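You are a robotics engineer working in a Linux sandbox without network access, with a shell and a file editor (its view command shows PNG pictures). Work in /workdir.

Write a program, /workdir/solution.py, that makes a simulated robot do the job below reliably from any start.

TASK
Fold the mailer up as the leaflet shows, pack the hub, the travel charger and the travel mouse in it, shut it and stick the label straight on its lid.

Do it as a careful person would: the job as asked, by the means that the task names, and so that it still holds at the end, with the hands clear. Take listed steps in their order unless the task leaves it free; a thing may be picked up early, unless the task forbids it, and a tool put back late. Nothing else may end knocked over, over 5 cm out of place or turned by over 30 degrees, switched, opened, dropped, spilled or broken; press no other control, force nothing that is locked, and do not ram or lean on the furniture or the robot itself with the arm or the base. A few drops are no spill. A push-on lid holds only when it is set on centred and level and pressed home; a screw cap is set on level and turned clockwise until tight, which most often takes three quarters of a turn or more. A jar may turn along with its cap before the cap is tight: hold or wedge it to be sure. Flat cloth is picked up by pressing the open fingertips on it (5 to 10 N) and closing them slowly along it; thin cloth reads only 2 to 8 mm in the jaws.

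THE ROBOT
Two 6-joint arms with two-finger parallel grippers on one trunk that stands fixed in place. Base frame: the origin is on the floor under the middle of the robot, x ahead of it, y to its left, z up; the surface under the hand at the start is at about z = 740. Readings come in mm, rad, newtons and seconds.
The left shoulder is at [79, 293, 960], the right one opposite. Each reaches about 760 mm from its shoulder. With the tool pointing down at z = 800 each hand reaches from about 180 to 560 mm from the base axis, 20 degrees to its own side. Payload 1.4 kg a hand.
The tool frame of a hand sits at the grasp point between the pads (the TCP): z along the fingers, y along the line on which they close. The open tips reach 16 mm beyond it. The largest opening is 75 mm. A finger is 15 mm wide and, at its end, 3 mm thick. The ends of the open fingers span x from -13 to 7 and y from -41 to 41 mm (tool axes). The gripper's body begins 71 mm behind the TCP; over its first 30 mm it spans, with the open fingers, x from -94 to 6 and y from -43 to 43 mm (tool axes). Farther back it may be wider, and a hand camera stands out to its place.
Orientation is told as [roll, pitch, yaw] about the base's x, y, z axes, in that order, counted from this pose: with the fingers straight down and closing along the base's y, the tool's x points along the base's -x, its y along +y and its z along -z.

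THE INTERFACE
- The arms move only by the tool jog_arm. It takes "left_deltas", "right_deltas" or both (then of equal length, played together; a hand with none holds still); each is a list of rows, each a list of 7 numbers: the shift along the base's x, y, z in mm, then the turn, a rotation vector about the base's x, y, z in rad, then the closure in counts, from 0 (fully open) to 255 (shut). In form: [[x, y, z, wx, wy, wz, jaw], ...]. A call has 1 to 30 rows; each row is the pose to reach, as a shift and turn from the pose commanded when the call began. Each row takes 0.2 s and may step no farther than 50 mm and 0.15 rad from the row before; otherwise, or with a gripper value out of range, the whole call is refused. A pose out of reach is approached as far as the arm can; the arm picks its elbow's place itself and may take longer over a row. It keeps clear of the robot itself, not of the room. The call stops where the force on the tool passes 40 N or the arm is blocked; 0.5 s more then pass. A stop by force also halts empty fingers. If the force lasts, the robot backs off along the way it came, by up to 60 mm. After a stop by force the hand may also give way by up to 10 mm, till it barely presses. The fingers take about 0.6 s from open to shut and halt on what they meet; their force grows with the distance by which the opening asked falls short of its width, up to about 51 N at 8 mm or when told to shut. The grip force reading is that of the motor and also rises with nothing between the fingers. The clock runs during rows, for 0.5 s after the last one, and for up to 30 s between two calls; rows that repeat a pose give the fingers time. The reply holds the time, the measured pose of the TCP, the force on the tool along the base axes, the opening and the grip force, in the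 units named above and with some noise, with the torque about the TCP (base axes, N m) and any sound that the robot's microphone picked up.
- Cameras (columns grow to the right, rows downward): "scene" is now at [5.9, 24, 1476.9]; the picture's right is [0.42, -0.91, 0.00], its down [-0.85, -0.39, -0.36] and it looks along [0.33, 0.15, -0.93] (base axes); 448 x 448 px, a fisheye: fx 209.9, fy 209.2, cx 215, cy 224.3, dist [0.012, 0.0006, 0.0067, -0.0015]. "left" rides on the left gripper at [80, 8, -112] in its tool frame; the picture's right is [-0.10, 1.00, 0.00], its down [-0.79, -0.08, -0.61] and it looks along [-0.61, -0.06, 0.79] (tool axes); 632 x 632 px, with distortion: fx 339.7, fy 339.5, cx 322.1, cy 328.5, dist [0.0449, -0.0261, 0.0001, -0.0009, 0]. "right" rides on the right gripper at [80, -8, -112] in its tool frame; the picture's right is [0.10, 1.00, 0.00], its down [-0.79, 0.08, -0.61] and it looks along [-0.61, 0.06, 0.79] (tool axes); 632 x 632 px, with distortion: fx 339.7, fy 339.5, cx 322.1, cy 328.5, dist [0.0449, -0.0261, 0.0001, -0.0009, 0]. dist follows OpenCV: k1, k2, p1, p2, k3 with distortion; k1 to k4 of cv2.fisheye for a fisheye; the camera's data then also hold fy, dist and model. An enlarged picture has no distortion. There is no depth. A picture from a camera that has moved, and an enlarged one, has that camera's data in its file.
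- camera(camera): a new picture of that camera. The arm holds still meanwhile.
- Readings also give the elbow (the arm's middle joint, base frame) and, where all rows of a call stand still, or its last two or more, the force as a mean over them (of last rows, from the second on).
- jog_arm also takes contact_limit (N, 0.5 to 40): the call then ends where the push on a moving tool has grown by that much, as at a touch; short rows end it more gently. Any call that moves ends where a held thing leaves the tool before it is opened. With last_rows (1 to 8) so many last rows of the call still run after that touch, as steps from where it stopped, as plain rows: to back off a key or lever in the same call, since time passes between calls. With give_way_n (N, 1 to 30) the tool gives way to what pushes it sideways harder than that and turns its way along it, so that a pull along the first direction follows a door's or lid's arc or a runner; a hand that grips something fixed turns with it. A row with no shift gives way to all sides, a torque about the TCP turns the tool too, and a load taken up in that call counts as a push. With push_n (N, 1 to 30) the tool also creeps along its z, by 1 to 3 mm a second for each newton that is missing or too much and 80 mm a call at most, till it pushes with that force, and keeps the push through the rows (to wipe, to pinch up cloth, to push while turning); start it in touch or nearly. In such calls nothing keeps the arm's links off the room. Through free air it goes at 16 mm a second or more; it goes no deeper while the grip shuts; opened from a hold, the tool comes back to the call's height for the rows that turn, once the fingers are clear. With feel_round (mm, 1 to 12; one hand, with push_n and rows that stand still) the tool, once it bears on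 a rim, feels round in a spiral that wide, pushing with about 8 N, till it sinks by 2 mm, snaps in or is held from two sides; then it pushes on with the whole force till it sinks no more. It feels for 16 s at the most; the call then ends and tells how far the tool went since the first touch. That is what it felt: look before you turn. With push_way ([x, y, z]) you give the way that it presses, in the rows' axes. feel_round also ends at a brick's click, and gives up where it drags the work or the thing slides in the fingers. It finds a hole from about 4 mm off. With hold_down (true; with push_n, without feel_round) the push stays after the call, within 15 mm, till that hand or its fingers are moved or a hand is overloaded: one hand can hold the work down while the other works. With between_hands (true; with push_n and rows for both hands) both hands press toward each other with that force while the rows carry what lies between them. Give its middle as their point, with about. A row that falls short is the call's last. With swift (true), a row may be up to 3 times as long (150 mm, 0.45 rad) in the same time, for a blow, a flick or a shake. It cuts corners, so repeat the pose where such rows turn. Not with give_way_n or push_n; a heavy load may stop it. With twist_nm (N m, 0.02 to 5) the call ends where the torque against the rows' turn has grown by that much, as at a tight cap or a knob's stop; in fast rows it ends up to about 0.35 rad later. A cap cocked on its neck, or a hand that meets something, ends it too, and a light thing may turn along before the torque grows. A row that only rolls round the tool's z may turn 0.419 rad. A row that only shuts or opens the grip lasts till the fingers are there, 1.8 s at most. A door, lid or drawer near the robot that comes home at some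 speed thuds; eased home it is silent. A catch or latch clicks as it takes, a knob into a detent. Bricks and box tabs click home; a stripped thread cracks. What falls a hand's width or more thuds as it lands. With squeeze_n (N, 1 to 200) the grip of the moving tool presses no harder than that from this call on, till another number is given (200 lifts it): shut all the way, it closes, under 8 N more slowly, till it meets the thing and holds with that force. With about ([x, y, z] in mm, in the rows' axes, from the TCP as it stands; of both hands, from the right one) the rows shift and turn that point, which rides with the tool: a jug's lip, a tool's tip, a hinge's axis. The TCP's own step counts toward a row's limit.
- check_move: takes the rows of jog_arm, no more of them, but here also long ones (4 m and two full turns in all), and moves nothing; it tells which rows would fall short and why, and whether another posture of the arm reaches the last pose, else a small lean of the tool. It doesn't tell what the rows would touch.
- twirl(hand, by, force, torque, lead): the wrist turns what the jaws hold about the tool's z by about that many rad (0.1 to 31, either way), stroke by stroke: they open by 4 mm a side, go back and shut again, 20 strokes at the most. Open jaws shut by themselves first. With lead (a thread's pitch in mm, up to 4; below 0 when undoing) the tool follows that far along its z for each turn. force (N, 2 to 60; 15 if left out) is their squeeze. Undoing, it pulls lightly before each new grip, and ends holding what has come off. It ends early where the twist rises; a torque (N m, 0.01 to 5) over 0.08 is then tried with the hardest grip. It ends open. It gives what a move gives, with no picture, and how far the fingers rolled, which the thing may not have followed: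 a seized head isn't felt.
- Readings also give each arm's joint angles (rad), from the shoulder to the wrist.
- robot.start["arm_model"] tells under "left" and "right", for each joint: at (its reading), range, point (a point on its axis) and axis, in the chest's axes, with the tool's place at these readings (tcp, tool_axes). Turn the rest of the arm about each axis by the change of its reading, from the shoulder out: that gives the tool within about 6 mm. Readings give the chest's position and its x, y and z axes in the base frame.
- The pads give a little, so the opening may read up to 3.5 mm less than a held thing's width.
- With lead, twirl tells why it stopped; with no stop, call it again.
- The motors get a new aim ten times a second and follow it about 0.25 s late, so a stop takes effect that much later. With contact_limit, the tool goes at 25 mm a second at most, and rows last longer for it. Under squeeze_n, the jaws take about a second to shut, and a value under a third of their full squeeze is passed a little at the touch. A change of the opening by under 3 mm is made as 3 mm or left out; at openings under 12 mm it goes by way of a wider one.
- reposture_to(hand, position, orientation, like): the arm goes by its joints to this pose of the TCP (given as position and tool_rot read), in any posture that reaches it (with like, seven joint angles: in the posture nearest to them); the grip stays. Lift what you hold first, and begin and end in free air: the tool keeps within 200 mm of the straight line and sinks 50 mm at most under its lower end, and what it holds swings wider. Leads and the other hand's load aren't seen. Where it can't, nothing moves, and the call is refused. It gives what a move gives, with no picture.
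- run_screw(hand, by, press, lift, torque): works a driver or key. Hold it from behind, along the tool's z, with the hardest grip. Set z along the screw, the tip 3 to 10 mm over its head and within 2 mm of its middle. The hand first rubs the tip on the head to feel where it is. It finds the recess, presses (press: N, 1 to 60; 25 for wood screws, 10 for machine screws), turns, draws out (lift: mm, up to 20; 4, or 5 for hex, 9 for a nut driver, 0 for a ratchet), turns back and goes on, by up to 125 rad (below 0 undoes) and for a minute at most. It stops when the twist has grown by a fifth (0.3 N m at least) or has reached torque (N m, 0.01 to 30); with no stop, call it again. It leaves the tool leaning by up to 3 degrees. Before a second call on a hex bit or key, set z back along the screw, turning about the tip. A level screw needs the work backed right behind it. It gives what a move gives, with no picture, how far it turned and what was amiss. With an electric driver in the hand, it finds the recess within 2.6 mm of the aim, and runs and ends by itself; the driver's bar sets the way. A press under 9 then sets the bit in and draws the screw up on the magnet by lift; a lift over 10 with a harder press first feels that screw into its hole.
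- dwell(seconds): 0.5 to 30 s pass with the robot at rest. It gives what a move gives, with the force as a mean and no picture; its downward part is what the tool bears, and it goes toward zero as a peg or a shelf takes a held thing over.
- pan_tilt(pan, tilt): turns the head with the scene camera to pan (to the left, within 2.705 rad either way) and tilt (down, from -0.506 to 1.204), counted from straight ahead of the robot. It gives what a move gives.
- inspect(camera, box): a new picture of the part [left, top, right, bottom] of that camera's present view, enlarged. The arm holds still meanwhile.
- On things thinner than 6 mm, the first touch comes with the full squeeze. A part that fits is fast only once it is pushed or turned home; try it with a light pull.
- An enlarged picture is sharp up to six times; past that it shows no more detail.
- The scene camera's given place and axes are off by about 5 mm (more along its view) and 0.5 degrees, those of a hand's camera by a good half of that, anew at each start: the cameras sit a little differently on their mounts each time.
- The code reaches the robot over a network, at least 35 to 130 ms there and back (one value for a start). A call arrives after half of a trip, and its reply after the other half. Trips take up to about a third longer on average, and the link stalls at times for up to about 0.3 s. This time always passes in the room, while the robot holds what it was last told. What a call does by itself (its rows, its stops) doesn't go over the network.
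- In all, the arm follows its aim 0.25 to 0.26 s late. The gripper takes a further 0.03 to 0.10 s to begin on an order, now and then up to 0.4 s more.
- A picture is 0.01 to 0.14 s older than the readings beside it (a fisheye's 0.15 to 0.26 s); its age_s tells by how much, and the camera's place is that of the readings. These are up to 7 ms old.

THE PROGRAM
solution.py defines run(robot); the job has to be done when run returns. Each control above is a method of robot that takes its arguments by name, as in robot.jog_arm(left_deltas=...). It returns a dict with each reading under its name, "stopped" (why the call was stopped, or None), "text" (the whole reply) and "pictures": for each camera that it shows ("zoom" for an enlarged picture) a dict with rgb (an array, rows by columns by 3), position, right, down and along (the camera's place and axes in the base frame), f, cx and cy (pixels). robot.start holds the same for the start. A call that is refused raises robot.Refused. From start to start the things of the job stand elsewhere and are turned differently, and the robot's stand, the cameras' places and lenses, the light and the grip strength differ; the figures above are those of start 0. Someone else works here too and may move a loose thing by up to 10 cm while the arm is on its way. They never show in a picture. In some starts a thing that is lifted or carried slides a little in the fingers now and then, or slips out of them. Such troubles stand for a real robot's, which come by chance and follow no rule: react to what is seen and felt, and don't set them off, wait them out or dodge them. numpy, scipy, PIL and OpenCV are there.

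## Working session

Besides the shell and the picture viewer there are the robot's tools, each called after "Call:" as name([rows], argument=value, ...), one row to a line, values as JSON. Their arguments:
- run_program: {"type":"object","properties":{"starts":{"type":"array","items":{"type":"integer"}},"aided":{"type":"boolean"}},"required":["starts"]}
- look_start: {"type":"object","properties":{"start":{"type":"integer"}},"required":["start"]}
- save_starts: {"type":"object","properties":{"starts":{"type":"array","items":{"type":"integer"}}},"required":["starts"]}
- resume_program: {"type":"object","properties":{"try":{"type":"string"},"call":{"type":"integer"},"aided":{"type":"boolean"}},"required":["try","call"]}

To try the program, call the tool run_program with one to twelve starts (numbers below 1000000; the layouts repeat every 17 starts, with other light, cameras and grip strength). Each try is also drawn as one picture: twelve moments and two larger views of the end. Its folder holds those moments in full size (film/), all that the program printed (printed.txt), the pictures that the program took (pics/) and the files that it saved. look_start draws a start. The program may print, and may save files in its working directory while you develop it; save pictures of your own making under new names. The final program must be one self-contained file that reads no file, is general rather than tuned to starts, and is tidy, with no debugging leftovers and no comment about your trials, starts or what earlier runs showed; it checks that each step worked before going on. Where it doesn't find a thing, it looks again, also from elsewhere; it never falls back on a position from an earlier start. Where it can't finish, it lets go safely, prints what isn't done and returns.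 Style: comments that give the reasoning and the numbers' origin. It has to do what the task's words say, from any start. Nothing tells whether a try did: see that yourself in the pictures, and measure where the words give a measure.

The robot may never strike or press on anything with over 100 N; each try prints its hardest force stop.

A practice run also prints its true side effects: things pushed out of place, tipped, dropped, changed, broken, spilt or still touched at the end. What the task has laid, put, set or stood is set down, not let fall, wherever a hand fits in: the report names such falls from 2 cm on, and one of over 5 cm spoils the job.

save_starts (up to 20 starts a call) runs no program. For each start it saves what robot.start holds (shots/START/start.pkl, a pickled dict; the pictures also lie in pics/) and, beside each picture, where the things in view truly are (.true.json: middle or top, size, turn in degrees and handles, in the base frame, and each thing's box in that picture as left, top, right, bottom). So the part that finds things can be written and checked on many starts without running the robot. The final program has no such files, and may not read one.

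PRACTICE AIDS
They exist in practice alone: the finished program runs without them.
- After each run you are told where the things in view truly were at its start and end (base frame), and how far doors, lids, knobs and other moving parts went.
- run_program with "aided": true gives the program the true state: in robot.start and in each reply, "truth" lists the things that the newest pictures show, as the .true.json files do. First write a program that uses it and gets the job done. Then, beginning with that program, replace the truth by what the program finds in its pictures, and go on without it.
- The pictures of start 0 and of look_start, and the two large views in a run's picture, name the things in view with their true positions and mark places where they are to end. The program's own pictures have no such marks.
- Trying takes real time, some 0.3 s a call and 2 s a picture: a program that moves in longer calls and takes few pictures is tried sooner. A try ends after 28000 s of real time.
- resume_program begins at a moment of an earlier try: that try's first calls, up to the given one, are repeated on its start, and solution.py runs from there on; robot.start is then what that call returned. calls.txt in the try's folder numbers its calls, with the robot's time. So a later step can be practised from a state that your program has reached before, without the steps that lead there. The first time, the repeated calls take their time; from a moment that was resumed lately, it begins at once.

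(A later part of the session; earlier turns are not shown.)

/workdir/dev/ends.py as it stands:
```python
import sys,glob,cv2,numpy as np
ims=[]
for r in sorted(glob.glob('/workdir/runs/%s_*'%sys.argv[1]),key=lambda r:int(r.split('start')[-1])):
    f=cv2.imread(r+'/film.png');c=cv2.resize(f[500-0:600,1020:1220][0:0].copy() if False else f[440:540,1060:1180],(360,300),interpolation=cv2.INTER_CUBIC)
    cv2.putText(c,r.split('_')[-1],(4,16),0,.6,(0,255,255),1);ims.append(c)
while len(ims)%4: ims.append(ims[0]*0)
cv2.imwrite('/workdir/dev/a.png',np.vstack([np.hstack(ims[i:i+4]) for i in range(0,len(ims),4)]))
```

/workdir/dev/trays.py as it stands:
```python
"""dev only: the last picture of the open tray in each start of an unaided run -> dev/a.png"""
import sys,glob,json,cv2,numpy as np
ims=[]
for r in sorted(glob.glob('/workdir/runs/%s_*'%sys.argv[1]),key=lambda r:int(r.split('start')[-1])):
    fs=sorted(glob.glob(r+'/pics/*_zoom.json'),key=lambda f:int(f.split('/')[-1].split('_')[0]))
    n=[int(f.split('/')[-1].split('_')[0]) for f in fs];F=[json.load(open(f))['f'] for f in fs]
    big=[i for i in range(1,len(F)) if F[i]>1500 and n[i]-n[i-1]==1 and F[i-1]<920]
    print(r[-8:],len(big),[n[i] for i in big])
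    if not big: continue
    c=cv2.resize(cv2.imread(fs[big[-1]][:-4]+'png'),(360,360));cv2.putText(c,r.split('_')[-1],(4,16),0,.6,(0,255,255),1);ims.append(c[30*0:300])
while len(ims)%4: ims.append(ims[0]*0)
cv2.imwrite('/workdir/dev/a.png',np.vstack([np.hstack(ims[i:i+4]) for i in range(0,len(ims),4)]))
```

Call:
run_program(starts=[183,184,185,186,187,188,189,190,191,192,193,194])

```text
start 183: the program ran to its end; ended at 920 s after 579 calls; force stops 0; side effects: none; picture: runs/132_start183/film.png
truly, at the start (base frame, mm): mailer middle [428.0, 73.0, 741.0], turned -68.0 degrees; hub middle [637.0, 309.0, 748.0], turned -99.0 degrees; mailer inside top [431.0, 74.0, 743.0], turned -68.0 degrees; travel charger middle [435.0, -226.0, 751.0], turned -64.0 degrees; travel mouse middle [484.0, 335.0, 752.0], turned 107.0 degrees; label middle [588.0, -209.0, 815.0], turned -124.0 degrees; mailer left outer wall middle [378.0, 195.0, 741.0], turned to -0.0 degrees (shut 90.0, open 0.0); mailer left wall top middle [366.0, 224.0, 741.0], turned to 0.0 degrees (shut 90.0, open 0.0); mailer left front ear middle [303.0, 157.0, 741.0], turned to -0.0 degrees (shut 90.0, open 0.0); mailer left inner wall middle [354.0, 253.0, 741.0], turned to 0.0 degrees (shut 90.0, open 0.0); mailer left back ear middle [458.0, 220.0, 741.0], turned to 0.0 degrees (shut 90.0, open 0.0); mailer front wall middle [349.0, 41.0, 741.0], turned to 0.0 degrees (shut 90.0, open 0.0); mailer back wall middle [507.0, 105.0, 741.0], turned to -0.0 degrees (shut 90.0, open 0.0); mailer left lid wing middle [542.0, 241.0, 741.0], turned to 0.0 degrees (shut 90.0, open 0.0); mailer lid middle [584.0, 136.0, 741.0], turned to -0.0 degrees (shut 90.0, open 0.0);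 mailer right front ear middle [397.0, -75.0, 741.0], turned to -0.0 degrees (shut 90.0, open 0.0)
truly, at the end (base frame, mm): mailer middle [361.0, -7.0, 741.0], turned -90.0 degrees; travel charger middle [350.0, -52.0, 754.0], turned -90.0 degrees; label middle [360.0, -26.0, 801.0], turned -90.0 degrees; orange clip caddy middle [340.0, 450.0, 759.0], turned -84.0 degrees; mailer right wall top middle [361.0, -108.0, 799.0], turned to 80.6 degrees (shut 90.0, open 0.0); mailer right front ear middle [329.0, -107.0, 769.0], turned to 89.5 degrees (shut 90.0, open 0.0); mailer left wall top middle [362.0, 93.0, 799.0], turned to 80.3 degrees (shut 90.0, open 0.0); mailer right outer wall middle [361.0, -111.0, 770.0], turned to 89.6 degrees (shut 90.0, open 0.0); mailer right lid wing middle [360.0, -99.0, 778.0], turned to 90.1 degrees (shut 90.0, open 0.0); mailer right inner wall middle [361.0, -104.0, 772.0], turned to 98.6 degrees (shut 90.0, open 0.0); mailer left front ear middle [330.0, 93.0, 769.0], turned to 89.5 degrees (shut 90.0, open 0.0); mailer left outer wall middle [362.0, 96.0, 770.0], turned to 89.6 degrees (shut 90.0, open 0.0); mailer left lid wing middle [361.0, 85.0, 778.0], turned to 89.2 degrees (shut 90.0, open 0.0); mailer left inner wall middle [362.0, 89.0, 772.0], turned to 98.8 degrees (shut 90.0, open 0.0); mailer left back ear middle [393.0, 93.0, 768.0], turned to 89.5 degrees (shut 90.0, open 0.0)
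truly, parts that move: mailer left outer wall turns from 90 (shut) to 0 (open) degrees: -0 at the start, -0 to 90.4 on the way, 89.6 at the end; mailer left wall top turns from 90 (shut) to 0 (open) degrees: 0 at the start, -0.2 to 98.9 on the way, 80.3 at the end; mailer left front ear turns from 90 (shut) to 0 (open) degrees: -0 at the start, -22.5 to 146.9 on the way, 89.5 at the end; mailer left inner wall turns from 90 (shut) to 0 (open) degrees: 0 at the start, 0 to 110.5 on the way, 98.8 at the end; mailer left back ear turns from 90 (shut) to 0 (open) degrees: 0 at the start, -1 to 147.6 on the way, 89.5 at the end; mailer front wall turns from 90 (shut) to 0 (open) degrees: 0 at the start, -0.7 to 146.2 on the way, 89.1 at the end; mailer back wall turns from 90 (shut) to 0 (open) degrees: -0 at the start, -0.5 to 91.4 on the way, 91.3 at the end; mailer left lid wing turns from 90 (shut) to 0 (open) degrees: 0 at the start, -2.8 to 150.9 on the way, 89.2 at the end
The mailer is folded, packed, shut and labelled.

start 184: the program ran to its end; ended at 954 s after 594 calls; force stops 0; side effects: none; picture: runs/132_start184/film.png
truly, at the start (base frame, mm): mailer middle [370.0, -189.0, 741.0], turned -98.0 degrees; hub middle [529.0, 223.0, 748.0], turned -122.0 degrees; mailer inside top [373.0, -190.0, 743.0], turned -98.0 degrees; travel charger middle [465.0, -383.0, 751.0], turned 99.0 degrees; travel mouse middle [532.0, 74.0, 752.0], turned -38.0 degrees; label middle [628.0, -420.0, 815.0], turned -96.0 degrees; orange clip caddy middle [290.0, 250.0, 759.0], turned -84.0 degrees; mailer right front ear middle [269.0, -301.0, 741.0], turned to -0.0 degrees (shut 90.0, open 0.0); mailer right outer wall middle [351.0,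 -320.0, 741.0], turned to -0.0 degrees (shut 90.0, open 0.0); mailer front wall middle [286.0, -177.0, 741.0], turned to 0.0 degrees (shut 90.0, open 0.0); mailer right wall top middle [347.0, -351.0, 741.0], turned to 0.0 degrees (shut 90.0, open 0.0); mailer right inner wall middle [343.0, -382.0, 741.0], turned to 0.0 degrees (shut 90.0, open 0.0); mailer right back ear middle [435.0, -324.0, 741.0], turned to 0.0 degrees (shut 90.0, open 0.0); mailer back wall middle [454.0, -201.0, 741.0], turned to -0.0 degrees (shut 90.0, open 0.0); mailer left front ear middle [304.0, -54.0, 741.0], turned to -0.0 degrees (shut 90.0, open 0.0); mailer left outer wall middle [388.0, -58.0, 741.0], turned to -0.0 degrees (shut 90.0, open 0.0)
truly, at the end (base frame, mm): mailer middle [363.0, -21.0, 741.0], turned -90.0 degrees; travel charger middle [351.0, -67.0, 754.0], turned 89.0 degrees; label middle [363.0, -41.0, 801.0], turned -90.0 degrees; orange clip caddy middle [290.0, 250.0, 759.0], turned -84.0 degrees; mailer right wall top middle [362.0, -121.0, 799.0], turned to 79.4 degrees (shut 90.0, open 0.0); mailer right front ear middle [330.0, -120.0, 769.0], turned to 89.5 degrees (shut 90.0, open 0.0); mailer right outer wall middle [362.0, -124.0, 770.0], turned to 89.6 degrees (shut 90.0, open 0.0); mailer right lid wing middle [361.0, -112.0, 778.0], turned to 90.2 degrees (shut 90.0, open 0.0); mailer right inner wall middle [362.0, -117.0, 772.0], turned to 99.8 degrees (shut 90.0, open 0.0); grooved post middle [545.0, 700.0, 876.0], turned -90.0 degrees; mailer left wall top middle [363.0, 80.0, 799.0], turned to 80.7 degrees (shut 90.0, open 0.0); mailer left front ear middle [331.0, 80.0, 769.0], turned to 89.5 degrees (shut 90.0, open 0.0); mailer left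 outer wall middle [363.0, 83.0, 770.0], turned to 89.6 degrees (shut 90.0, open 0.0)
truly, parts that move: mailer right front ear turns from 90 (shut) to 0 (open) degrees: -0 at the start, -30.8 to 151.2 on the way, 89.5 at the end; mailer right outer wall turns from 90 (shut) to 0 (open) degrees: -0 at the start, -0 to 90.5 on the way, 89.6 at the end; mailer front wall turns from 90 (shut) to 0 (open) degrees: 0 at the start, -1.8 to 158.4 on the way, 89.1 at the end; mailer right wall top turns from 90 (shut) to 0 (open) degrees: 0 at the start, -0.1 to 97.9 on the way, 79.4 at the end; mailer right inner wall turns from 90 (shut) to 0 (open) degrees: 0 at the start, 0 to 111.7 on the way, 99.8 at the end; mailer right back ear turns from 90 (shut) to 0 (open) degrees: 0 at the start, -5 to 145.6 on the way, 89.5 at the end; mailer back wall turns from 90 (shut) to 0 (open) degrees: -0 at the start, -2 to 91.4 on the way, 91.3 at the end; mailer left front ear turns from 90 (shut) to 0 (open) degrees: -0 at the start, -62.9 to 154.5 on the way, 89.5 at the end
The mailer is folded, packed, shut and labelled.

start 185: the program ran to its end; ended at 1060 s after 646 calls; force stops 0; side effects: none; picture: runs/132_start185/film.png
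truly, at the start (base frame, mm): mailer middle [440.0, -98.0, 741.0], turned 162.0 degrees; hub middle [528.0, 287.0, 748.0], turned 153.0 degrees; mailer inside top [439.0, -102.0, 743.0], turned 162.0 degrees; travel charger middle [486.0, -411.0, 751.0], turned 11.0 degrees; travel mouse middle [326.0, 215.0, 752.0], turned -22.0 degrees; label middle [600.0, -354.0, 815.0], turned -86.0 degrees; mailer right front ear middle [347.0, 20.0, 741.0], turned to -0.0 degrees (shut 90.0, open 0.0); mailer right wall top middle [284.0, -48.0, 741.0], turned to 0.0 degrees (shut 90.0, open 0.0); mailer right inner wall middle [255.0, -38.0, 741.0], turned to 0.0 degrees (shut 90.0, open 0.0); mailer right outer wall middle [315.0, -58.0, 741.0], turned to -0.0 degrees (shut 90.0, open 0.0); mailer front wall middle [466.0, -18.0, 741.0], turned to 0.0 degrees (shut 90.0, open 0.0); mailer right lid wing middle [281.0, -225.0, 741.0], turned to 0.0 degrees (shut 90.0, open 0.0); mailer lid middle [388.0, -259.0, 741.0], turned to -0.0 degrees (shut 90.0, open 0.0); mailer right back ear middle [296.0, -140.0, 741.0], turned to 0.0 degrees (shut 90.0, open 0.0); mailer tuck flap middle [364.0, -335.0, 741.0], turned to -0.0 degrees (shut 90.0, open 0.0); mailer back wall middle [414.0, -180.0, 741.0], turned to -0.0 degrees (shut 90.0, open 0.0)
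truly, at the end (base frame, mm): mailer middle [359.0, -13.0, 741.0], turned -80.0 degrees; label middle [363.0, -36.0, 801.0], turned -81.0 degrees; orange clip caddy middle [290.0, 350.0, 759.0], turned -84.0 degrees; mailer right wall top middle [376.0, -112.0, 799.0], turned to 80.4 degrees (shut 90.0, open 0.0); mailer right front ear middle [345.0, -117.0, 769.0], turned to 89.5 degrees (shut 90.0, open 0.0); mailer right outer wall middle [377.0, -115.0, 770.0], turned to 89.6 degrees (shut 90.0, open 0.0); mailer left wall top middle [342.0, 86.0, 799.0], turned to 79.9 degrees (shut 90.0, open 0.0); mailer right lid wing middle [374.0, -103.0, 778.0], turned to 92.2 degrees (shut 90.0, open 0.0); mailer right inner wall middle [376.0, -108.0, 772.0], turned to 98.8 degrees (shut 90.0, open 0.0); mailer left outer wall middle [341.0, 89.0, 770.0], turned to 89.6 degrees (shut 90.0, open 0.0); mailer left front ear middle [310.0, 80.0, 769.0], turned to 89.5 degrees (shut 90.0, open 0.0); mailer left inner wall middle [342.0, 82.0, 772.0], turned to 99.3 degrees (shut 90.0, open 0.0); mailer left lid wing middle [342.0, 76.0, 778.0], turned to 92.2 degrees (shut 90.0, open 0.0); mailer left back ear middle [372.0, 91.0, 768.0], turned to 89.5 degrees (shut 90.0, open 0.0)
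truly, parts that move: mailer right front ear turns from 90 (shut) to 0 (open) degrees: -0 at the start, -29.4 to 146.1 on the way, 89.5 at the end; mailer right wall top turns from 90 (shut) to 0 (open) degrees: 0 at the start, -0.1 to 99 on the way, 80.4 at the end; mailer right inner wall turns from 90 (shut) to 0 (open) degrees: 0 at the start, 0 to 104.6 on the way, 98.8 at the end; mailer right outer wall turns from 90 (shut) to 0 (open) degrees: -0 at the start, -0 to 90.4 on the way, 89.6 at the end; mailer front wall turns from 90 (shut) to 0 (open) degrees: 0 at the start, -1.6 to 148.8 on the way, 89.1 at the end; mailer right lid wing turns from 90 (shut) to 0 (open) degrees: 0 at the start, -3 to 156.4 on the way, 92.2 at the end; mailer lid turns from 90 (shut) to 0 (open) degrees: -0 at the start, -24.9 to 88.3 on the way, 87.9 at the end; mailer right back ear turns from 90 (shut) to 0 (open) degrees: 0 at the start, -1 to 146.9 on the way, 89.5 at the end
The mailer is folded, packed, shut and labelled.

start 186: the program ran to its end; ended at 876 s after 518 calls; force stops 0; side effects: none; picture: runs/132_start186/film.png
truly, at the start (base frame, mm): mailer middle [478.0, -76.0, 741.0], turned -122.0 degrees; hub middle [546.0, 299.0, 748.0], turned -76.0 degrees; mailer inside top [482.0, -78.0, 743.0], turned -122.0 degrees; travel charger middle [448.0, -389.0, 751.0], turned 128.0 degrees; travel mouse middle [392.0, 235.0, 752.0], turned 4.0 degrees; label middle [644.0, -365.0, 815.0], turned -122.0 degrees; mailer front wall middle [406.0, -31.0, 741.0], turned to 0.0 degrees (shut 90.0, open 0.0); mailer left front ear middle [473.0, 74.0, 741.0], turned to -0.0 degrees (shut 90.0, open 0.0); mailer right front ear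 middle [341.0, -138.0, 741.0], turned to -0.0 degrees (shut 90.0, open 0.0); mailer left outer wall middle [548.0, 36.0, 741.0], turned to -0.0 degrees (shut 90.0, open 0.0); mailer left wall top middle [565.0, 63.0, 741.0], turned to 0.0 degrees (shut 90.0, open 0.0); orange clip caddy middle [390.0, 350.0, 759.0], turned -84.0 degrees; mailer left inner wall middle [582.0, 90.0, 741.0], turned to 0.0 degrees (shut 90.0, open 0.0); mailer right outer wall middle [408.0, -188.0, 741.0], turned to -0.0 degrees (shut 90.0, open 0.0); mailer back wall middle [551.0, -121.0, 741.0], turned to -0.0 degrees (shut 90.0, open 0.0); mailer left back ear middle [615.0, -14.0, 741.0], turned to 0.0 degrees (shut 90.0, open 0.0)
truly, at the end (base frame, mm): mailer middle [351.0, -11.0, 741.0], turned -90.0 degrees; travel charger middle [339.0, -56.0, 754.0], turned 89.0 degrees; label middle [348.0, -33.0, 801.0], turned -90.0 degrees; orange clip caddy middle [390.0, 350.0, 759.0], turned -84.0 degrees; mailer right wall top middle [352.0, -111.0, 799.0], turned to 80.8 degrees (shut 90.0, open 0.0); mailer right front ear middle [319.0, -111.0, 769.0], turned to 89.5 degrees (shut 90.0, open 0.0); mailer right outer wall middle [352.0, -114.0, 770.0], turned to 89.6 degrees (shut 90.0, open 0.0); mailer right lid wing middle [350.0, -102.0, 778.0], turned to 91.3 degrees (shut 90.0, open 0.0); mailer right inner wall middle [351.0, -107.0, 772.0], turned to 98.3 degrees (shut 90.0, open 0.0); mailer left wall top middle [350.0, 90.0, 799.0], turned to 80.5 degrees (shut 90.0, open 0.0); mailer left front ear middle [318.0, 89.0, 769.0], turned to 89.5 degrees (shut 90.0, open 0.0); mailer left outer wall middle [350.0, 93.0, 770.0], turned to 89.6 degrees (shut 90.0, open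 0.0); mailer left inner wall middle [350.0, 86.0, 772.0], turned to 98.7 degrees (shut 90.0, open 0.0); mailer left lid wing middle [349.0, 80.0, 778.0], turned to 93.2 degrees (shut 90.0, open 0.0); mailer left back ear middle [381.0, 90.0, 768.0], turned to 89.5 degrees (shut 90.0, open 0.0)
truly, parts that move: mailer front wall turns from 90 (shut) to 0 (open) degrees: 0 at the start, -1.7 to 148.3 on the way, 89.1 at the end; mailer left front ear turns from 90 (shut) to 0 (open) degrees: -0 at the start, -27.8 to 149 on the way, 89.5 at the end; mailer right front ear turns from 90 (shut) to 0 (open) degrees: -0 at the start, -12.5 to 150.3 on the way, 89.5 at the end; mailer left outer wall turns from 90 (shut) to 0 (open) degrees: -0 at the start, -0 to 90.5 on the way, 89.6 at the end; mailer left wall top turns from 90 (shut) to 0 (open) degrees: 0 at the start, -0.3 to 99 on the way, 80.5 at the end; mailer left inner wall turns from 90 (shut) to 0 (open) degrees: 0 at the start, 0 to 101.9 on the way, 98.7 at the end; mailer right outer wall turns from 90 (shut) to 0 (open) degrees: -0 at the start, -0 to 90.4 on the way, 89.6 at the end; mailer back wall turns from 90 (shut) to 0 (open) degrees: -0 at the start, -1.4 to 91.4 on the way, 91.3 at the end
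The mailer is folded, packed, shut and labelled.

start 187: the program ran to its end; ended at 963 s after 594 calls; force stops 0; side effects: none; picture: runs/132_start187/film.png
truly, at the start (base frame, mm): mailer middle [472.0, 66.0, 741.0], turned 54.0 degrees; hub middle [414.0, 405.0, 748.0], turned -14.0 degrees; mailer inside top [469.0, 69.0, 743.0], turned 54.0 degrees; travel charger middle [306.0, -187.0, 751.0], turned -113.0 degrees; travel mouse middle [601.0, 321.0, 752.0], turned -124.0 degrees; label middle [531.0, -356.0, 815.0], turned -105.0 degrees; mailer left inner wall middle [358.0, -91.0, 741.0], turned to 0.0 degrees (shut 90.0, open 0.0); mailer left wall top middle [376.0, -66.0, 741.0], turned to 0.0 degrees (shut 90.0, open 0.0); mailer left outer wall middle [395.0, -40.0, 741.0], turned to -0.0 degrees (shut 90.0, open 0.0); mailer left back ear middle [331.0, 15.0, 741.0], turned to 0.0 degrees (shut 90.0, open 0.0); orange clip caddy middle [290.0, 400.0, 759.0], turned -84.0 degrees; mailer left front ear middle [467.0, -84.0, 741.0], turned to -0.0 degrees (shut 90.0, open 0.0); mailer left lid wing middle [269.0, 75.0, 741.0], turned to 0.0 degrees (shut 90.0, open 0.0); mailer back wall middle [404.0, 116.0, 741.0], turned to -0.0 degrees (shut 90.0, open 0.0); mailer front wall middle [541.0, 17.0, 741.0], turned to 0.0 degrees (shut 90.0, open 0.0); mailer lid middle [336.0, 165.0, 741.0], turned to -0.0 degrees (shut 90.0, open 0.0)
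truly, at the end (base frame, mm): mailer middle [363.0, -14.0, 741.0], turned -89.0 degrees; travel charger middle [351.0, -57.0, 754.0], turned -90.0 degrees; label middle [363.0, -38.0, 801.0], turned -90.0 degrees; orange clip caddy middle [290.0, 400.0, 759.0], turned -84.0 degrees; label feeder middle [555.0, -370.0, 777.0], turned -97.0 degrees; mailer right wall top middle [365.0, -114.0, 799.0], turned to 80.4 degrees (shut 90.0, open 0.0); mailer right front ear middle [333.0, -115.0, 769.0], turned to 89.5 degrees (shut 90.0, open 0.0); mailer right outer wall middle [365.0, -117.0, 770.0], turned to 89.6 degrees (shut 90.0, open 0.0); mailer right lid wing middle [364.0, -106.0, 778.0], turned to 91.0 degrees (shut 90.0, open 0.0); mailer right inner wall middle [365.0, -110.0, 772.0], turned to 98.8 degrees (shut 90.0, open 0.0); mailer left wall top middle [361.0, 86.0, 799.0], turned to 80.0 degrees (shut 90.0, open 0.0); mailer left front ear middle [329.0, 86.0, 769.0], turned to 89.5 degrees (shut 90.0, open 0.0); mailer left outer wall middle [361.0, 90.0, 770.0], turned to 89.6 degrees (shut 90.0, open 0.0)
truly, parts that move: mailer left inner wall turns from 90 (shut) to 0 (open) degrees: 0 at the start, 0 to 108 on the way, 99.1 at the end; mailer left wall top turns from 90 (shut) to 0 (open) degrees: 0 at the start, -0.2 to 99.1 on the way, 80 at the end; mailer left outer wall turns from 90 (shut) to 0 (open) degrees: -0 at the start, -0 to 90.5 on the way, 89.6 at the end; mailer left back ear turns from 90 (shut) to 0 (open) degrees: 0 at the start, -4.9 to 149.9 on the way, 89.5 at the end; mailer left front ear turns from 90 (shut) to 0 (open) degrees: -0 at the start, -12.4 to 148.2 on the way, 89.5 at the end; mailer left lid wing turns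 from 90 (shut) to 0 (open) degrees: 0 at the start, -3.6 to 155.5 on the way, 91.7 at the end; mailer back wall turns from 90 (shut) to 0 (open) degrees: -0 at the start, -0.7 to 91.4 on the way, 91.3 at the end; mailer front wall turns from 90 (shut) to 0 (open) degrees: 0 at the start, -0.6 to 148.3 on the way, 89.1 at the end
The mailer is folded, packed, shut and labelled.

start 188: the program ran to its end; ended at 1030 s after 584 calls; force stops 0; side effects: none; picture: runs/132_start188/film.png
truly, at the start (base frame, mm): mailer middle [419.0, 37.0, 741.0], turned -91.0 degrees; hub middle [558.0, 265.0, 748.0], turned -106.0 degrees; mailer inside top [423.0, 37.0, 743.0], turned -91.0 degrees; travel charger middle [346.0, -248.0, 751.0], turned -26.0 degrees; travel mouse middle [473.0, 427.0, 752.0], turned -119.0 degrees; label middle [657.0, -173.0, 815.0], turned -52.0 degrees; mailer right front ear middle [333.0, -86.0, 741.0], turned to -0.0 degrees (shut 90.0, open 0.0); mailer right outer wall middle [417.0, -95.0, 741.0], turned to -0.0 degrees (shut 90.0, open 0.0); mailer right wall top middle [416.0, -127.0, 741.0], turned to 0.0 degrees (shut 90.0, open 0.0); mailer right inner wall middle [416.0, -158.0, 741.0], turned to 0.0 degrees (shut 90.0, open 0.0); mailer front wall middle [334.0, 39.0, 741.0], turned to 0.0 degrees (shut 90.0, open 0.0); mailer right back ear middle [500.0, -89.0, 741.0], turned to 0.0 degrees (shut 90.0, open 0.0); mailer left front ear middle [337.0, 163.0, 741.0], turned to -0.0 degrees (shut 90.0, open 0.0); mailer left outer wall middle [421.0, 169.0, 741.0], turned to -0.0 degrees (shut 90.0, open 0.0); mailer left wall top middle [421.0, 201.0, 741.0], turned to 0.0 degrees (shut 90.0,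 open 0.0); mailer back wall middle [504.0, 36.0, 741.0], turned to -0.0 degrees (shut 90.0, open 0.0)
truly, at the end (base frame, mm): mailer middle [381.0, 7.0, 741.0], turned -90.0 degrees; label middle [379.0, -16.0, 801.0], turned -91.0 degrees; orange clip caddy middle [340.0, 450.0, 759.0], turned -84.0 degrees; mailer left wall top middle [381.0, 107.0, 799.0], turned to 80.9 degrees (shut 90.0, open 0.0); mailer left front ear middle [349.0, 107.0, 769.0], turned to 89.5 degrees (shut 90.0, open 0.0); mailer left outer wall middle [381.0, 110.0, 770.0], turned to 89.6 degrees (shut 90.0, open 0.0); mailer right wall top middle [380.0, -94.0, 799.0], turned to 80.9 degrees (shut 90.0, open 0.0); mailer left inner wall middle [381.0, 103.0, 772.0], turned to 98.3 degrees (shut 90.0, open 0.0); mailer left lid wing middle [380.0, 97.0, 778.0], turned to 94.4 degrees (shut 90.0, open 0.0); mailer right front ear middle [348.0, -93.0, 769.0], turned to 89.5 degrees (shut 90.0, open 0.0); mailer left back ear middle [412.0, 107.0, 768.0], turned to 89.5 degrees (shut 90.0, open 0.0); mailer right outer wall middle [380.0, -97.0, 770.0], turned to 89.6 degrees (shut 90.0, open 0.0); mailer right lid wing middle [379.0, -85.0, 778.0], turned to 90.1 degrees (shut 90.0, open 0.0); mailer right inner wall middle [380.0, -90.0, 772.0], turned to 98.3 degrees (shut 90.0, open 0.0)
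truly, parts that move: mailer right front ear turns from 90 (shut) to 0 (open) degrees: -0 at the start, -10.8 to 149.6 on the way, 89.5 at the end; mailer right outer wall turns from 90 (shut) to 0 (open) degrees: -0 at the start, -0 to 90.4 on the way, 89.6 at the end; mailer right wall top turns from 90 (shut) to 0 (open) degrees: 0 at the start, -0.2 to 98.9 on the way, 80.9 at the end; mailer right inner wall turns from 90 (shut) to 0 (open) degrees: 0 at the start, 0 to 106.5 on the way, 98.3 at the end; mailer front wall turns from 90 (shut) to 0 (open) degrees: 0 at the start, -0.1 to 147.3 on the way, 89.1 at the end; mailer right back ear turns from 90 (shut) to 0 (open) degrees: 0 at the start, -5 to 147.8 on the way, 89.5 at the end; mailer left front ear turns from 90 (shut) to 0 (open) degrees: -0 at the start, -25.7 to 155.3 on the way, 89.5 at the end; mailer left outer wall turns from 90 (shut) to 0 (open) degrees: -0 at the start, -0 to 90.5 on the way, 89.6 at the end
The mailer is folded, packed, shut and labelled.

start 189: the program ran to its end; ended at 1076 s after 701 calls; force stops 0; side effects: none; picture: runs/132_start189/film.png
truly, at the start (base frame, mm): mailer middle [435.0, 22.0, 741.0], turned 164.0 degrees; hub middle [351.0, 223.0, 748.0], turned -82.0 degrees; mailer inside top [434.0, 18.0, 743.0], turned 164.0 degrees; travel charger middle [322.0, -296.0, 751.0], turned -152.0 degrees; travel mouse middle [535.0, 248.0, 752.0], turned -135.0 degrees; label middle [488.0, -443.0, 815.0], turned -71.0 degrees; mailer right outer wall middle [308.0, 57.0, 741.0], turned to -0.0 degrees (shut 90.0, open 0.0); mailer tuck flap middle [367.0, -217.0, 741.0], turned to -0.0 degrees (shut 90.0, open 0.0); mailer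 right front ear middle [337.0, 136.0, 741.0], turned to -0.0 degrees (shut 90.0, open 0.0); mailer right wall top middle [277.0, 66.0, 741.0], turned to 0.0 degrees (shut 90.0, open 0.0); mailer lid middle [389.0, -141.0, 741.0], turned to -0.0 degrees (shut 90.0, open 0.0); mailer right inner wall middle [247.0, 74.0, 741.0], turned to 0.0 degrees (shut 90.0, open 0.0); mailer right lid wing middle [280.0, -111.0, 741.0], turned to 0.0 degrees (shut 90.0, open 0.0); mailer right back ear middle [292.0, -25.0, 741.0], turned to 0.0 degrees (shut 90.0, open 0.0); mailer front wall middle [458.0, 103.0, 741.0], turned to 0.0 degrees (shut 90.0, open 0.0); mailer back wall middle [412.0, -60.0, 741.0], turned to -0.0 degrees (shut 90.0, open 0.0)
truly, at the end (base frame, mm): mailer middle [381.0, 2.0, 741.0], turned -71.0 degrees; label middle [390.0, -16.0, 801.0], turned -70.0 degrees; orange clip caddy middle [290.0, 350.0, 759.0], turned -84.0 degrees; label feeder middle [524.0, -431.0, 777.0], turned -71.0 degrees; mailer left wall top middle [348.0, 96.0, 799.0], turned to 82.1 degrees (shut 90.0, open 0.0); mailer left outer wall middle [347.0, 100.0, 770.0], turned to 89.6 degrees (shut 90.0, open 0.0); mailer right front ear middle [384.0, -103.0, 769.0], turned to 89.5 degrees (shut 90.0, open 0.0); mailer right wall top middle [415.0, -93.0, 799.0], turned to 80.0 degrees (shut 90.0, open 0.0); mailer left back ear middle [377.0, 107.0, 768.0], turned to 89.5 degrees (shut 90.0, open 0.0); mailer left inner wall middle [349.0, 93.0, 771.0], turned to 97.1 degrees (shut 90.0, open 0.0); mailer left lid wing middle [350.0, 88.0, 778.0], turned to 90.5 degrees (shut 90.0, open 0.0); mailer left front ear middle [318.0, 86.0, 769.0], turned to 89.5 degrees (shut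 90.0, open 0.0); mailer right outer wall middle [416.0, -96.0, 770.0], turned to 89.6 degrees (shut 90.0, open 0.0); mailer right lid wing middle [411.0, -85.0, 778.0], turned to 90.2 degrees (shut 90.0, open 0.0); mailer right inner wall middle [413.0, -89.0, 772.0], turned to 99.2 degrees (shut 90.0, open 0.0)
truly, parts that move: mailer right outer wall turns from 90 (shut) to 0 (open) degrees: -0 at the start, -0 to 90.5 on the way, 89.6 at the end; mailer tuck flap turns from 90 (shut) to 0 (open) degrees: -0 at the start, -0 to 113.7 on the way, 91.6 at the end; mailer right front ear turns from 90 (shut) to 0 (open) degrees: -0 at the start, -35.1 to 149.1 on the way, 89.5 at the end; mailer right wall top turns from 90 (shut) to 0 (open) degrees: 0 at the start, -0.2 to 98.8 on the way, 80 at the end; mailer lid turns from 90 (shut) to 0 (open) degrees: -0 at the start, -25.3 to 88.3 on the way, 87.9 at the end; mailer right inner wall turns from 90 (shut) to 0 (open) degrees: 0 at the start, 0 to 113.3 on the way, 99.2 at the end; mailer right lid wing turns from 90 (shut) to 0 (open) degrees: 0 at the start, -2.4 to 152.7 on the way, 90.2 at the end; mailer right back ear turns from 90 (shut) to 0 (open) degrees: 0 at the start, -1 to 148.2 on the way, 89.5 at the end
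The mailer is folded, packed, shut and labelled.

start 190: the program ran to its end; ended at 1073 s after 762 calls; force stops 0; side effects: none; picture: runs/132_start190/film.png
truly, at the start (base frame, mm): mailer middle [315.0, -21.0, 741.0], turned -85.0 degrees; hub middle [334.0, 278.0, 748.0], turned 172.0 degrees; mailer inside top [319.0, -21.0, 743.0], turned -85.0 degrees; travel charger middle [288.0, -392.0, 751.0], turned -67.0 degrees; travel mouse middle [526.0, 177.0, 752.0], turned -99.0 degrees; label middle [393.0, -411.0, 815.0], turned -112.0 degrees; mailer right outer wall middle [327.0, -153.0, 741.0], turned to -0.0 degrees (shut 90.0, open 0.0); mailer right wall top middle [329.0, -184.0, 741.0], turned to 0.0 degrees (shut 90.0, open 0.0); mailer right front ear middle [243.0, -153.0, 741.0], turned to -0.0 degrees (shut 90.0, open 0.0); mailer right inner wall middle [332.0, -215.0, 741.0], turned to 0.0 degrees (shut 90.0, open 0.0); mailer left front ear middle [220.0, 96.0, 741.0], turned to -0.0 degrees (shut 90.0, open 0.0); mailer left outer wall middle [303.0, 110.0, 741.0], turned to -0.0 degrees (shut 90.0, open 0.0); mailer left wall top middle [300.0, 142.0, 741.0], turned to 0.0 degrees (shut 90.0, open 0.0); mailer right back ear middle [409.0, -138.0, 741.0], turned to 0.0 degrees (shut 90.0, open 0.0); mailer left inner wall middle [297.0, 173.0, 741.0], turned to 0.0 degrees (shut 90.0, open 0.0); mailer front wall middle [230.0, -29.0, 741.0], turned to 0.0 degrees (shut 90.0, open 0.0)
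truly, at the end (base frame, mm): mailer middle [363.0, -7.0, 741.0], turned -90.0 degrees; travel charger middle [351.0, -52.0, 754.0], turned 90.0 degrees; label middle [362.0, -30.0, 801.0], turned -90.0 degrees; orange clip caddy middle [290.0, 350.0, 759.0], turned -84.0 degrees; label feeder middle [414.0, -427.0, 777.0], turned -103.0 degrees; mailer right wall top middle [363.0, -107.0, 799.0], turned to 80.9 degrees (shut 90.0, open 0.0); mailer left wall top middle [362.0, 93.0, 799.0], turned to 79.9 degrees (shut 90.0, open 0.0); mailer right front ear middle [331.0, -107.0, 769.0], turned to 89.5 degrees (shut 90.0, open 0.0); mailer left front ear middle [330.0, 93.0, 769.0], turned to 89.5 degrees (shut 90.0, open 0.0); mailer right outer wall middle [363.0, -110.0, 770.0], turned to 89.6 degrees (shut 90.0, open 0.0); mailer left outer wall middle [362.0, 97.0, 770.0], turned to 89.6 degrees (shut 90.0, open 0.0); mailer right lid wing middle [362.0, -99.0, 778.0], turned to 89.5 degrees (shut 90.0, open 0.0); mailer right inner wall middle [363.0, -103.0, 772.0], turned to 98.3 degrees (shut 90.0, open 0.0); mailer left inner wall middle [362.0, 90.0, 772.0], turned to 99.2 degrees (shut 90.0, open 0.0); mailer left lid wing middle [361.0, 84.0, 778.0], turned to 92.1 degrees (shut 90.0, open 0.0); mailer left back ear middle [393.0, 93.0, 768.0], turned to 89.5 degrees (shut 90.0, open 0.0)
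truly, parts that move: mailer right outer wall turns from 90 (shut) to 0 (open) degrees: -0 at the start, -0 to 90.5 on the way, 89.6 at the end; mailer right wall top turns from 90 (shut) to 0 (open) degrees: 0 at the start, -0.2 to 99.3 on the way, 80.9 at the end; mailer right front ear turns from 90 (shut) to 0 (open) degrees: -0 at the start, -51.7 to 155 on the way, 89.5 at the end; mailer right inner wall turns from 90 (shut) to 0 (open) degrees: 0 at the start, 0 to 108.2 on the way, 98.3 at the end; mailer left front ear turns from 90 (shut) to 0 (open) degrees: -0 at the start, -24 to 153.4 on the way, 89.5 at the end; mailer left outer wall turns from 90 (shut) to 0 (open) degrees: -0 at the start, -0 to 90.5 on the way, 89.6 at the end; mailer left wall top turns from 90 (shut) to 0 (open) degrees: 0 at the start, -0.2 to 99.2 on the way, 79.9 at the end; mailer right back ear turns from 90 (shut) to 0 (open) degrees: 0 at the start, -1 to 147.4 on the way, 89.5 at the end
The mailer is folded, packed, shut and labelled.

start 191: the program ran to its end; ended at 1011 s after 551 calls; force stops 0; side effects: none; picture: runs/132_start191/film.png
truly, at the start (base frame, mm): mailer middle [394.0, -4.0, 741.0], turned -104.0 degrees; hub middle [432.0, 314.0, 748.0], turned 102.0 degrees; mailer inside top [397.0, -5.0, 743.0], turned -104.0 degrees; travel charger middle [375.0, -386.0, 751.0], turned -171.0 degrees; travel mouse middle [529.0, 341.0, 752.0], turned -67.0 degrees; label middle [494.0, -256.0, 815.0], turned -119.0 degrees; mailer left front ear middle [343.0, 137.0, 741.0], turned to -0.0 degrees (shut 90.0, open 0.0); mailer front wall middle [311.0, 16.0, 741.0], turned to 0.0 degrees (shut 90.0, open 0.0); mailer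 left outer wall middle [426.0, 124.0, 741.0], turned to -0.0 degrees (shut 90.0, open 0.0); mailer left wall top middle [433.0, 155.0, 741.0], turned to 0.0 degrees (shut 90.0, open 0.0); mailer left inner wall middle [441.0, 185.0, 741.0], turned to 0.0 degrees (shut 90.0, open 0.0); mailer right front ear middle [282.0, -105.0, 741.0], turned to -0.0 degrees (shut 90.0, open 0.0); mailer left back ear middle [505.0, 97.0, 741.0], turned to 0.0 degrees (shut 90.0, open 0.0); mailer right outer wall middle [362.0, -132.0, 741.0], turned to -0.0 degrees (shut 90.0, open 0.0); mailer right wall top middle [354.0, -163.0, 741.0], turned to 0.0 degrees (shut 90.0, open 0.0); mailer back wall middle [476.0, -25.0, 741.0], turned to -0.0 degrees (shut 90.0, open 0.0)
truly, at the end (base frame, mm): mailer middle [361.0, -14.0, 741.0], turned -90.0 degrees; travel charger middle [349.0, -57.0, 754.0], turned -90.0 degrees; label middle [360.0, -36.0, 801.0], turned -91.0 degrees; orange clip caddy middle [340.0, 400.0, 759.0], turned -84.0 degrees; label feeder middle [519.0, -276.0, 777.0], turned -114.0 degrees; mailer right wall top middle [361.0, -114.0, 799.0], turned to 81.4 degrees (shut 90.0, open 0.0); mailer right front ear middle [329.0, -114.0, 769.0], turned to 89.5 degrees (shut 90.0, open 0.0); mailer right outer wall middle [361.0, -117.0, 770.0], turned to 89.6 degrees (shut 90.0, open 0.0); mailer right inner wall middle [361.0, -110.0, 772.0], turned to 97.8 degrees (shut 90.0, open 0.0); mailer right lid wing middle [360.0, -104.0, 778.0], turned to 94.2 degrees (shut 90.0, open 0.0); mailer left wall top middle [361.0, 86.0, 799.0], turned to 80.6 degrees (shut 90.0, open 0.0); mailer left front ear middle [329.0, 86.0, 769.0], turned to 89.5 degrees (shut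 90.0, open 0.0); mailer left outer wall middle [361.0, 90.0, 770.0], turned to 89.6 degrees (shut 90.0, open 0.0); mailer left inner wall middle [361.0, 83.0, 772.0], turned to 98.6 degrees (shut 90.0, open 0.0); mailer left lid wing middle [360.0, 77.0, 778.0], turned to 92.7 degrees (shut 90.0, open 0.0); mailer left back ear middle [392.0, 86.0, 768.0], turned to 89.5 degrees (shut 90.0, open 0.0)
truly, parts that move: mailer left front ear turns from 90 (shut) to 0 (open) degrees: -0 at the start, -16 to 155.3 on the way, 89.5 at the end; mailer front wall turns from 90 (shut) to 0 (open) degrees: 0 at the start, -0.2 to 150.1 on the way, 89.1 at the end; mailer left outer wall turns from 90 (shut) to 0 (open) degrees: -0 at the start, -0 to 90.4 on the way, 89.6 at the end; mailer left wall top turns from 90 (shut) to 0 (open) degrees: 0 at the start, -0.2 to 98.7 on the way, 80.6 at the end; mailer left inner wall turns from 90 (shut) to 0 (open) degrees: 0 at the start, 0 to 113.2 on the way, 98.6 at the end; mailer right front ear turns from 90 (shut) to 0 (open) degrees: -0 at the start, -34.6 to 145.5 on the way, 89.5 at the end; mailer left back ear turns from 90 (shut) to 0 (open) degrees: 0 at the start, -4.9 to 145.3 on the way, 89.5 at the end; mailer right outer wall turns from 90 (shut) to 0 (open) degrees: -0 at the start, -0 to 90.5 on the way, 89.6 at the end
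The mailer is folded, packed, shut and labelled.

start 192: the program ran to its end; ended at 1049 s after 636 calls; force stops 0; side effects: none; picture: runs/132_start192/film.png
truly, at the start (base frame, mm): mailer middle [480.0, 81.0, 741.0], turned 146.0 degrees; hub middle [422.0, 402.0, 748.0], turned 172.0 degrees; mailer inside top [477.0, 78.0, 743.0], turned 146.0 degrees; travel charger middle [316.0, -321.0, 751.0], turned -165.0 degrees; travel mouse middle [503.0, 289.0, 752.0], turned 77.0 degrees; label middle [515.0, -237.0, 815.0], turned -97.0 degrees; mailer right wall top middle [343.0, 172.0, 741.0], turned to 0.0 degrees (shut 90.0, open 0.0); mailer right inner wall middle [317.0, 189.0, 741.0], turned to 0.0 degrees (shut 90.0, open 0.0); mailer right back ear middle [329.0, 80.0, 741.0], turned to 0.0 degrees (shut 90.0, open 0.0); mailer right outer wall middle [370.0, 154.0, 741.0], turned to -0.0 degrees (shut 90.0, open 0.0); mailer right lid wing middle [292.0, 2.0, 741.0], turned to 0.0 degrees (shut 90.0, open 0.0); mailer tuck flap middle [342.0, -126.0, 741.0], turned to -0.0 degrees (shut 90.0, open 0.0); mailer right front ear middle [422.0, 220.0, 741.0], turned to -0.0 degrees (shut 90.0, open 0.0); mailer lid middle [386.0, -59.0, 741.0], turned to -0.0 degrees (shut 90.0, open 0.0); mailer back wall middle [432.0, 10.0, 741.0], turned to -0.0 degrees (shut 90.0, open 0.0); mailer front wall middle [527.0, 152.0, 741.0], turned to 0.0 degrees (shut 90.0, open 0.0)
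truly, at the end (base frame, mm): mailer middle [367.0, -7.0, 741.0], turned -90.0 degrees; label middle [370.0, -28.0, 801.0], turned -89.0 degrees; orange clip caddy middle [290.0, 400.0, 759.0], turned -84.0 degrees; mailer right wall top middle [368.0, -107.0, 799.0], turned to 80.0 degrees (shut 90.0, open 0.0); mailer left wall top middle [367.0, 93.0, 799.0], turned to 80.9 degrees (shut 90.0, open 0.0); mailer right front ear middle [336.0, -107.0, 769.0], turned to 89.5 degrees (shut 90.0, open 0.0); mailer right outer wall middle [368.0, -110.0, 770.0], turned to 89.6 degrees (shut 90.0, open 0.0); mailer left front ear middle [335.0, 93.0, 769.0], turned to 89.5 degrees (shut 90.0, open 0.0); mailer right lid wing middle [367.0, -99.0, 778.0], turned to 90.1 degrees (shut 90.0, open 0.0); mailer left outer wall middle [367.0, 97.0, 770.0], turned to 89.6 degrees (shut 90.0, open 0.0); mailer right inner wall middle [368.0, -103.0, 772.0], turned to 99.2 degrees (shut 90.0, open 0.0); label feeder middle [552.0, -241.0, 777.0], turned -97.0 degrees; mailer left inner wall middle [367.0, 90.0, 772.0], turned to 98.3 degrees (shut 90.0, open 0.0); mailer left lid wing middle [366.0, 84.0, 778.0], turned to 92.2 degrees (shut 90.0, open 0.0); mailer left back ear middle [398.0, 94.0, 768.0], turned to 89.5 degrees (shut 90.0, open 0.0)
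truly, parts that move: mailer right wall top turns from 90 (shut) to 0 (open) degrees: 0 at the start, -0.2 to 99.3 on the way, 80 at the end; mailer right inner wall turns from 90 (shut) to 0 (open) degrees: 0 at the start, 0 to 101.4 on the way, 99.2 at the end; mailer right back ear turns from 90 (shut) to 0 (open) degrees: 0 at the start, -1 to 149 on the way, 89.5 at the end; mailer right outer wall turns from 90 (shut) to 0 (open) degrees: -0 at the start, -0 to 90.5 on the way, 89.6 at the end; mailer right lid wing turns from 90 (shut) to 0 (open) degrees: 0 at the start, -3.7 to 153.4 on the way, 90.1 at the end; mailer tuck flap turns from 90 (shut) to 0 (open) degrees: -0 at the start, -0.2 to 112.8 on the way, 91.6 at the end; mailer right front ear turns from 90 (shut) to 0 (open) degrees: -0 at the start, -35.4 to 148 on the way, 89.5 at the end; mailer lid turns from 90 (shut) to 0 (open) degrees: -0 at the start, -24.5 to 88.3 on the way, 87.9 at the end
The mailer is folded, packed, shut and labelled.

start 193: the program ran to its end; ended at 1035 s after 613 calls; force stops 0; side effects: none; picture: runs/132_start193/film.png
truly, at the start (base frame, mm): mailer middle [457.0, -67.0, 741.0], turned -159.0 degrees; hub middle [565.0, 141.0, 748.0], turned -79.0 degrees; mailer inside top [459.0, -71.0, 743.0], turned -159.0 degrees; travel charger middle [391.0, -544.0, 751.0], turned 140.0 degrees; travel mouse middle [327.0, 118.0, 752.0], turned -66.0 degrees; label middle [643.0, -379.0, 815.0], turned -118.0 degrees; mailer right front ear middle [310.0, -35.0, 741.0], turned to -0.0 degrees (shut 90.0, open 0.0); mailer front wall middle [426.0, 12.0, 741.0], turned to 0.0 degrees (shut 90.0, open 0.0); mailer right outer wall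 middle [334.0, -115.0, 741.0], turned to -0.0 degrees (shut 90.0, open 0.0); mailer right wall top middle [304.0, -127.0, 741.0], turned to 0.0 degrees (shut 90.0, open 0.0); mailer right inner wall middle [275.0, -138.0, 741.0], turned to 0.0 degrees (shut 90.0, open 0.0); mailer right back ear middle [371.0, -190.0, 741.0], turned to 0.0 degrees (shut 90.0, open 0.0); mailer right lid wing middle [414.0, -266.0, 741.0], turned to 0.0 degrees (shut 90.0, open 0.0); orange clip caddy middle [340.0, 250.0, 759.0], turned -84.0 degrees; mailer left front ear middle [543.0, 56.0, 741.0], turned to -0.0 degrees (shut 90.0, open 0.0); mailer back wall middle [488.0, -146.0, 741.0], turned to -0.0 degrees (shut 90.0, open 0.0)
truly, at the end (base frame, mm): mailer middle [362.0, -4.0, 741.0], turned -85.0 degrees; travel charger middle [353.0, -50.0, 754.0], turned 93.0 degrees; label middle [364.0, -29.0, 801.0], turned -86.0 degrees; orange clip caddy middle [340.0, 250.0, 759.0], turned -84.0 degrees; mailer right wall top middle [370.0, -104.0, 799.0], turned to 81.7 degrees (shut 90.0, open 0.0); mailer left wall top middle [354.0, 96.0, 799.0], turned to 80.4 degrees (shut 90.0, open 0.0); mailer right front ear middle [338.0, -106.0, 769.0], turned to 89.5 degrees (shut 90.0, open 0.0); mailer left front ear middle [322.0, 93.0, 769.0], turned to 89.5 degrees (shut 90.0, open 0.0); mailer right outer wall middle [370.0, -107.0, 770.0], turned to 89.6 degrees (shut 90.0, open 0.0); mailer left outer wall middle [353.0, 99.0, 770.0], turned to 89.6 degrees (shut 90.0, open 0.0); mailer right lid wing middle [368.0, -96.0, 778.0], turned to 90.1 degrees (shut 90.0, open 0.0); mailer right inner wall middle [370.0, -100.0, 771.0], turned to 97.5 degrees (shut 90.0, open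 0.0); mailer left inner wall middle [354.0, 92.0, 772.0], turned to 98.7 degrees (shut 90.0, open 0.0); mailer left lid wing middle [353.0, 87.0, 778.0], turned to 92.0 degrees (shut 90.0, open 0.0); mailer left back ear middle [384.0, 98.0, 768.0], turned to 89.5 degrees (shut 90.0, open 0.0)
truly, parts that move: mailer right front ear turns from 90 (shut) to 0 (open) degrees: -0 at the start, -36.8 to 152.4 on the way, 89.5 at the end; mailer front wall turns from 90 (shut) to 0 (open) degrees: 0 at the start, -0.9 to 150.7 on the way, 89.1 at the end; mailer right outer wall turns from 90 (shut) to 0 (open) degrees: -0 at the start, -0.2 to 90.5 on the way, 89.6 at the end; mailer right wall top turns from 90 (shut) to 0 (open) degrees: 0 at the start, -0.1 to 99.4 on the way, 81.7 at the end; mailer right inner wall turns from 90 (shut) to 0 (open) degrees: 0 at the start, 0 to 101.5 on the way, 97.5 at the end; mailer right back ear turns from 90 (shut) to 0 (open) degrees: 0 at the start, -1 to 146.3 on the way, 89.5 at the end; mailer right lid wing turns from 90 (shut) to 0 (open) degrees: 0 at the start, -6 to 154.7 on the way, 90.1 at the end; mailer left front ear turns from 90 (shut) to 0 (open) degrees: -0 at the start, -16.8 to 148.6 on the way, 89.5 at the end
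The mailer is folded, packed, shut and labelled.

start 194: the program ran to its end; ended at 976 s after 579 calls; force stops 0; side effects: none; picture: runs/132_start194/film.png
truly, at the start (base frame, mm): mailer middle [358.0, -92.0, 741.0], turned -104.0 degrees; hub middle [520.0, 311.0, 748.0], turned -163.0 degrees; mailer inside top [362.0, -93.0, 743.0], turned -104.0 degrees; travel charger middle [306.0, -412.0, 751.0], turned -144.0 degrees; travel mouse middle [523.0, 188.0, 752.0], turned -72.0 degrees; label middle [630.0, -369.0, 815.0], turned -87.0 degrees; mailer right wall top middle [318.0, -250.0, 741.0], turned to 0.0 degrees (shut 90.0, open 0.0); mailer right inner wall middle [311.0, -281.0, 741.0], turned to 0.0 degrees (shut 90.0, open 0.0); mailer right outer wall middle [326.0, -220.0, 741.0], turned to -0.0 degrees (shut 90.0, open 0.0); mailer right back ear middle [409.0, -233.0, 741.0], turned to 0.0 degrees (shut 90.0, open 0.0); mailer right front ear middle [247.0, -192.0, 741.0], turned to -0.0 degrees (shut 90.0, open 0.0); mailer right lid wing middle [495.0, -242.0, 741.0], turned to 0.0 degrees (shut 90.0, open 0.0); orange clip caddy middle [340.0, 300.0, 759.0], turned -84.0 degrees; mailer back wall middle [441.0, -112.0, 741.0], turned to -0.0 degrees (shut 90.0, open 0.0); mailer front wall middle [276.0, -71.0, 741.0], turned to 0.0 degrees (shut 90.0, open 0.0); mailer lid middle [522.0, -133.0, 741.0], turned to -0.0 degrees (shut 90.0, open 0.0)
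truly, at the end (base frame, mm): mailer middle [357.0, -8.0, 741.0], turned -89.0 degrees; label middle [357.0, -28.0, 801.0], turned -90.0 degrees; orange clip caddy middle [340.0, 300.0, 759.0], turned -84.0 degrees; mailer right wall top middle [358.0, -108.0, 799.0], turned to 80.1 degrees (shut 90.0, open 0.0); mailer left wall top middle [356.0, 92.0, 799.0], turned to 81.0 degrees (shut 90.0, open 0.0); mailer right front ear middle [326.0, -109.0, 769.0], turned to 89.5 degrees (shut 90.0, open 0.0); mailer right outer wall middle [358.0, -112.0, 770.0], turned to 89.6 degrees (shut 90.0, open 0.0); mailer left front ear middle [324.0, 92.0, 769.0], turned to 89.5 degrees (shut 90.0, open 0.0); mailer right lid wing middle [357.0, -100.0, 778.0], turned to 90.1 degrees (shut 90.0, open 0.0); mailer right inner wall middle [358.0, -105.0, 772.0], turned to 99.1 degrees (shut 90.0, open 0.0); mailer left outer wall middle [356.0, 95.0, 770.0], turned to 89.6 degrees (shut 90.0, open 0.0); mailer left inner wall middle [356.0, 88.0, 772.0], turned to 98.1 degrees (shut 90.0, open 0.0); mailer left lid wing middle [355.0, 83.0, 778.0], turned to 93.2 degrees (shut 90.0, open 0.0); mailer left back ear middle [387.0, 92.0, 768.0], turned to 89.5 degrees (shut 90.0, open 0.0)
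truly, parts that move: mailer right wall top turns from 90 (shut) to 0 (open) degrees: 0 at the start, -0.1 to 98.1 on the way, 80.1 at the end; mailer right inner wall turns from 90 (shut) to 0 (open) degrees: 0 at the start, 0 to 113.1 on the way, 99.1 at the end; mailer right outer wall turns from 90 (shut) to 0 (open) degrees: -0 at the start, -0.1 to 90.4 on the way, 89.6 at the end; mailer right back ear turns from 90 (shut) to 0 (open) degrees: 0 at the start, -1.1 to 147.7 on the way, 89.5 at the end; mailer right front ear turns from 90 (shut) to 0 (open) degrees: -0 at the start, -27.8 to 148.3 on the way, 89.5 at the end; mailer right lid wing turns from 90 (shut) to 0 (open) degrees: 0 at the start, -2.4 to 153.5 on the way, 90.1 at the end; mailer back wall turns from 90 (shut) to 0 (open) degrees: -0 at the start, -1.1 to 91.4 on the way, 91.3 at the end; mailer front wall turns from 90 (shut) to 0 (open) degrees: 0 at the start, -0.8 to 148.4 on the way, 89.1 at the end
The mailer is folded, packed, shut and labelled.
```

```bash
cd /workdir && python dev/ends.py 132 && cp dev/a.png dev/ends132.png && python dev/trays.py 132 && cp dev/a.png dev/trays132.png; cat runs/132_*/printed.txt | sort | uniq -c
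```

```text
start183 6 [414, 438, 441, 466, 469, 493]
start184 6 [431, 455, 458, 483, 486, 510]
start185 6 [477, 503, 506, 531, 534, 558]
start186 6 [339, 365, 368, 393, 396, 422]
start187 7 [398, 424, 428, 446, 480, 483, 508]
start188 6 [410, 435, 438, 462, 465, 489]
start189 6 [507, 530, 533, 558, 561, 585]
start190 6 [596, 619, 622, 646, 649, 673]
start191 6 [382, 406, 409, 433, 436, 461]
start192 6 [470, 494, 497, 521, 524, 549]
start193 6 [441, 465, 468, 494, 497, 520]
start194 7 [359, 385, 388, 411, 414, 461, 495]
     12 The mailer is folded, packed, shut and labelled.
```

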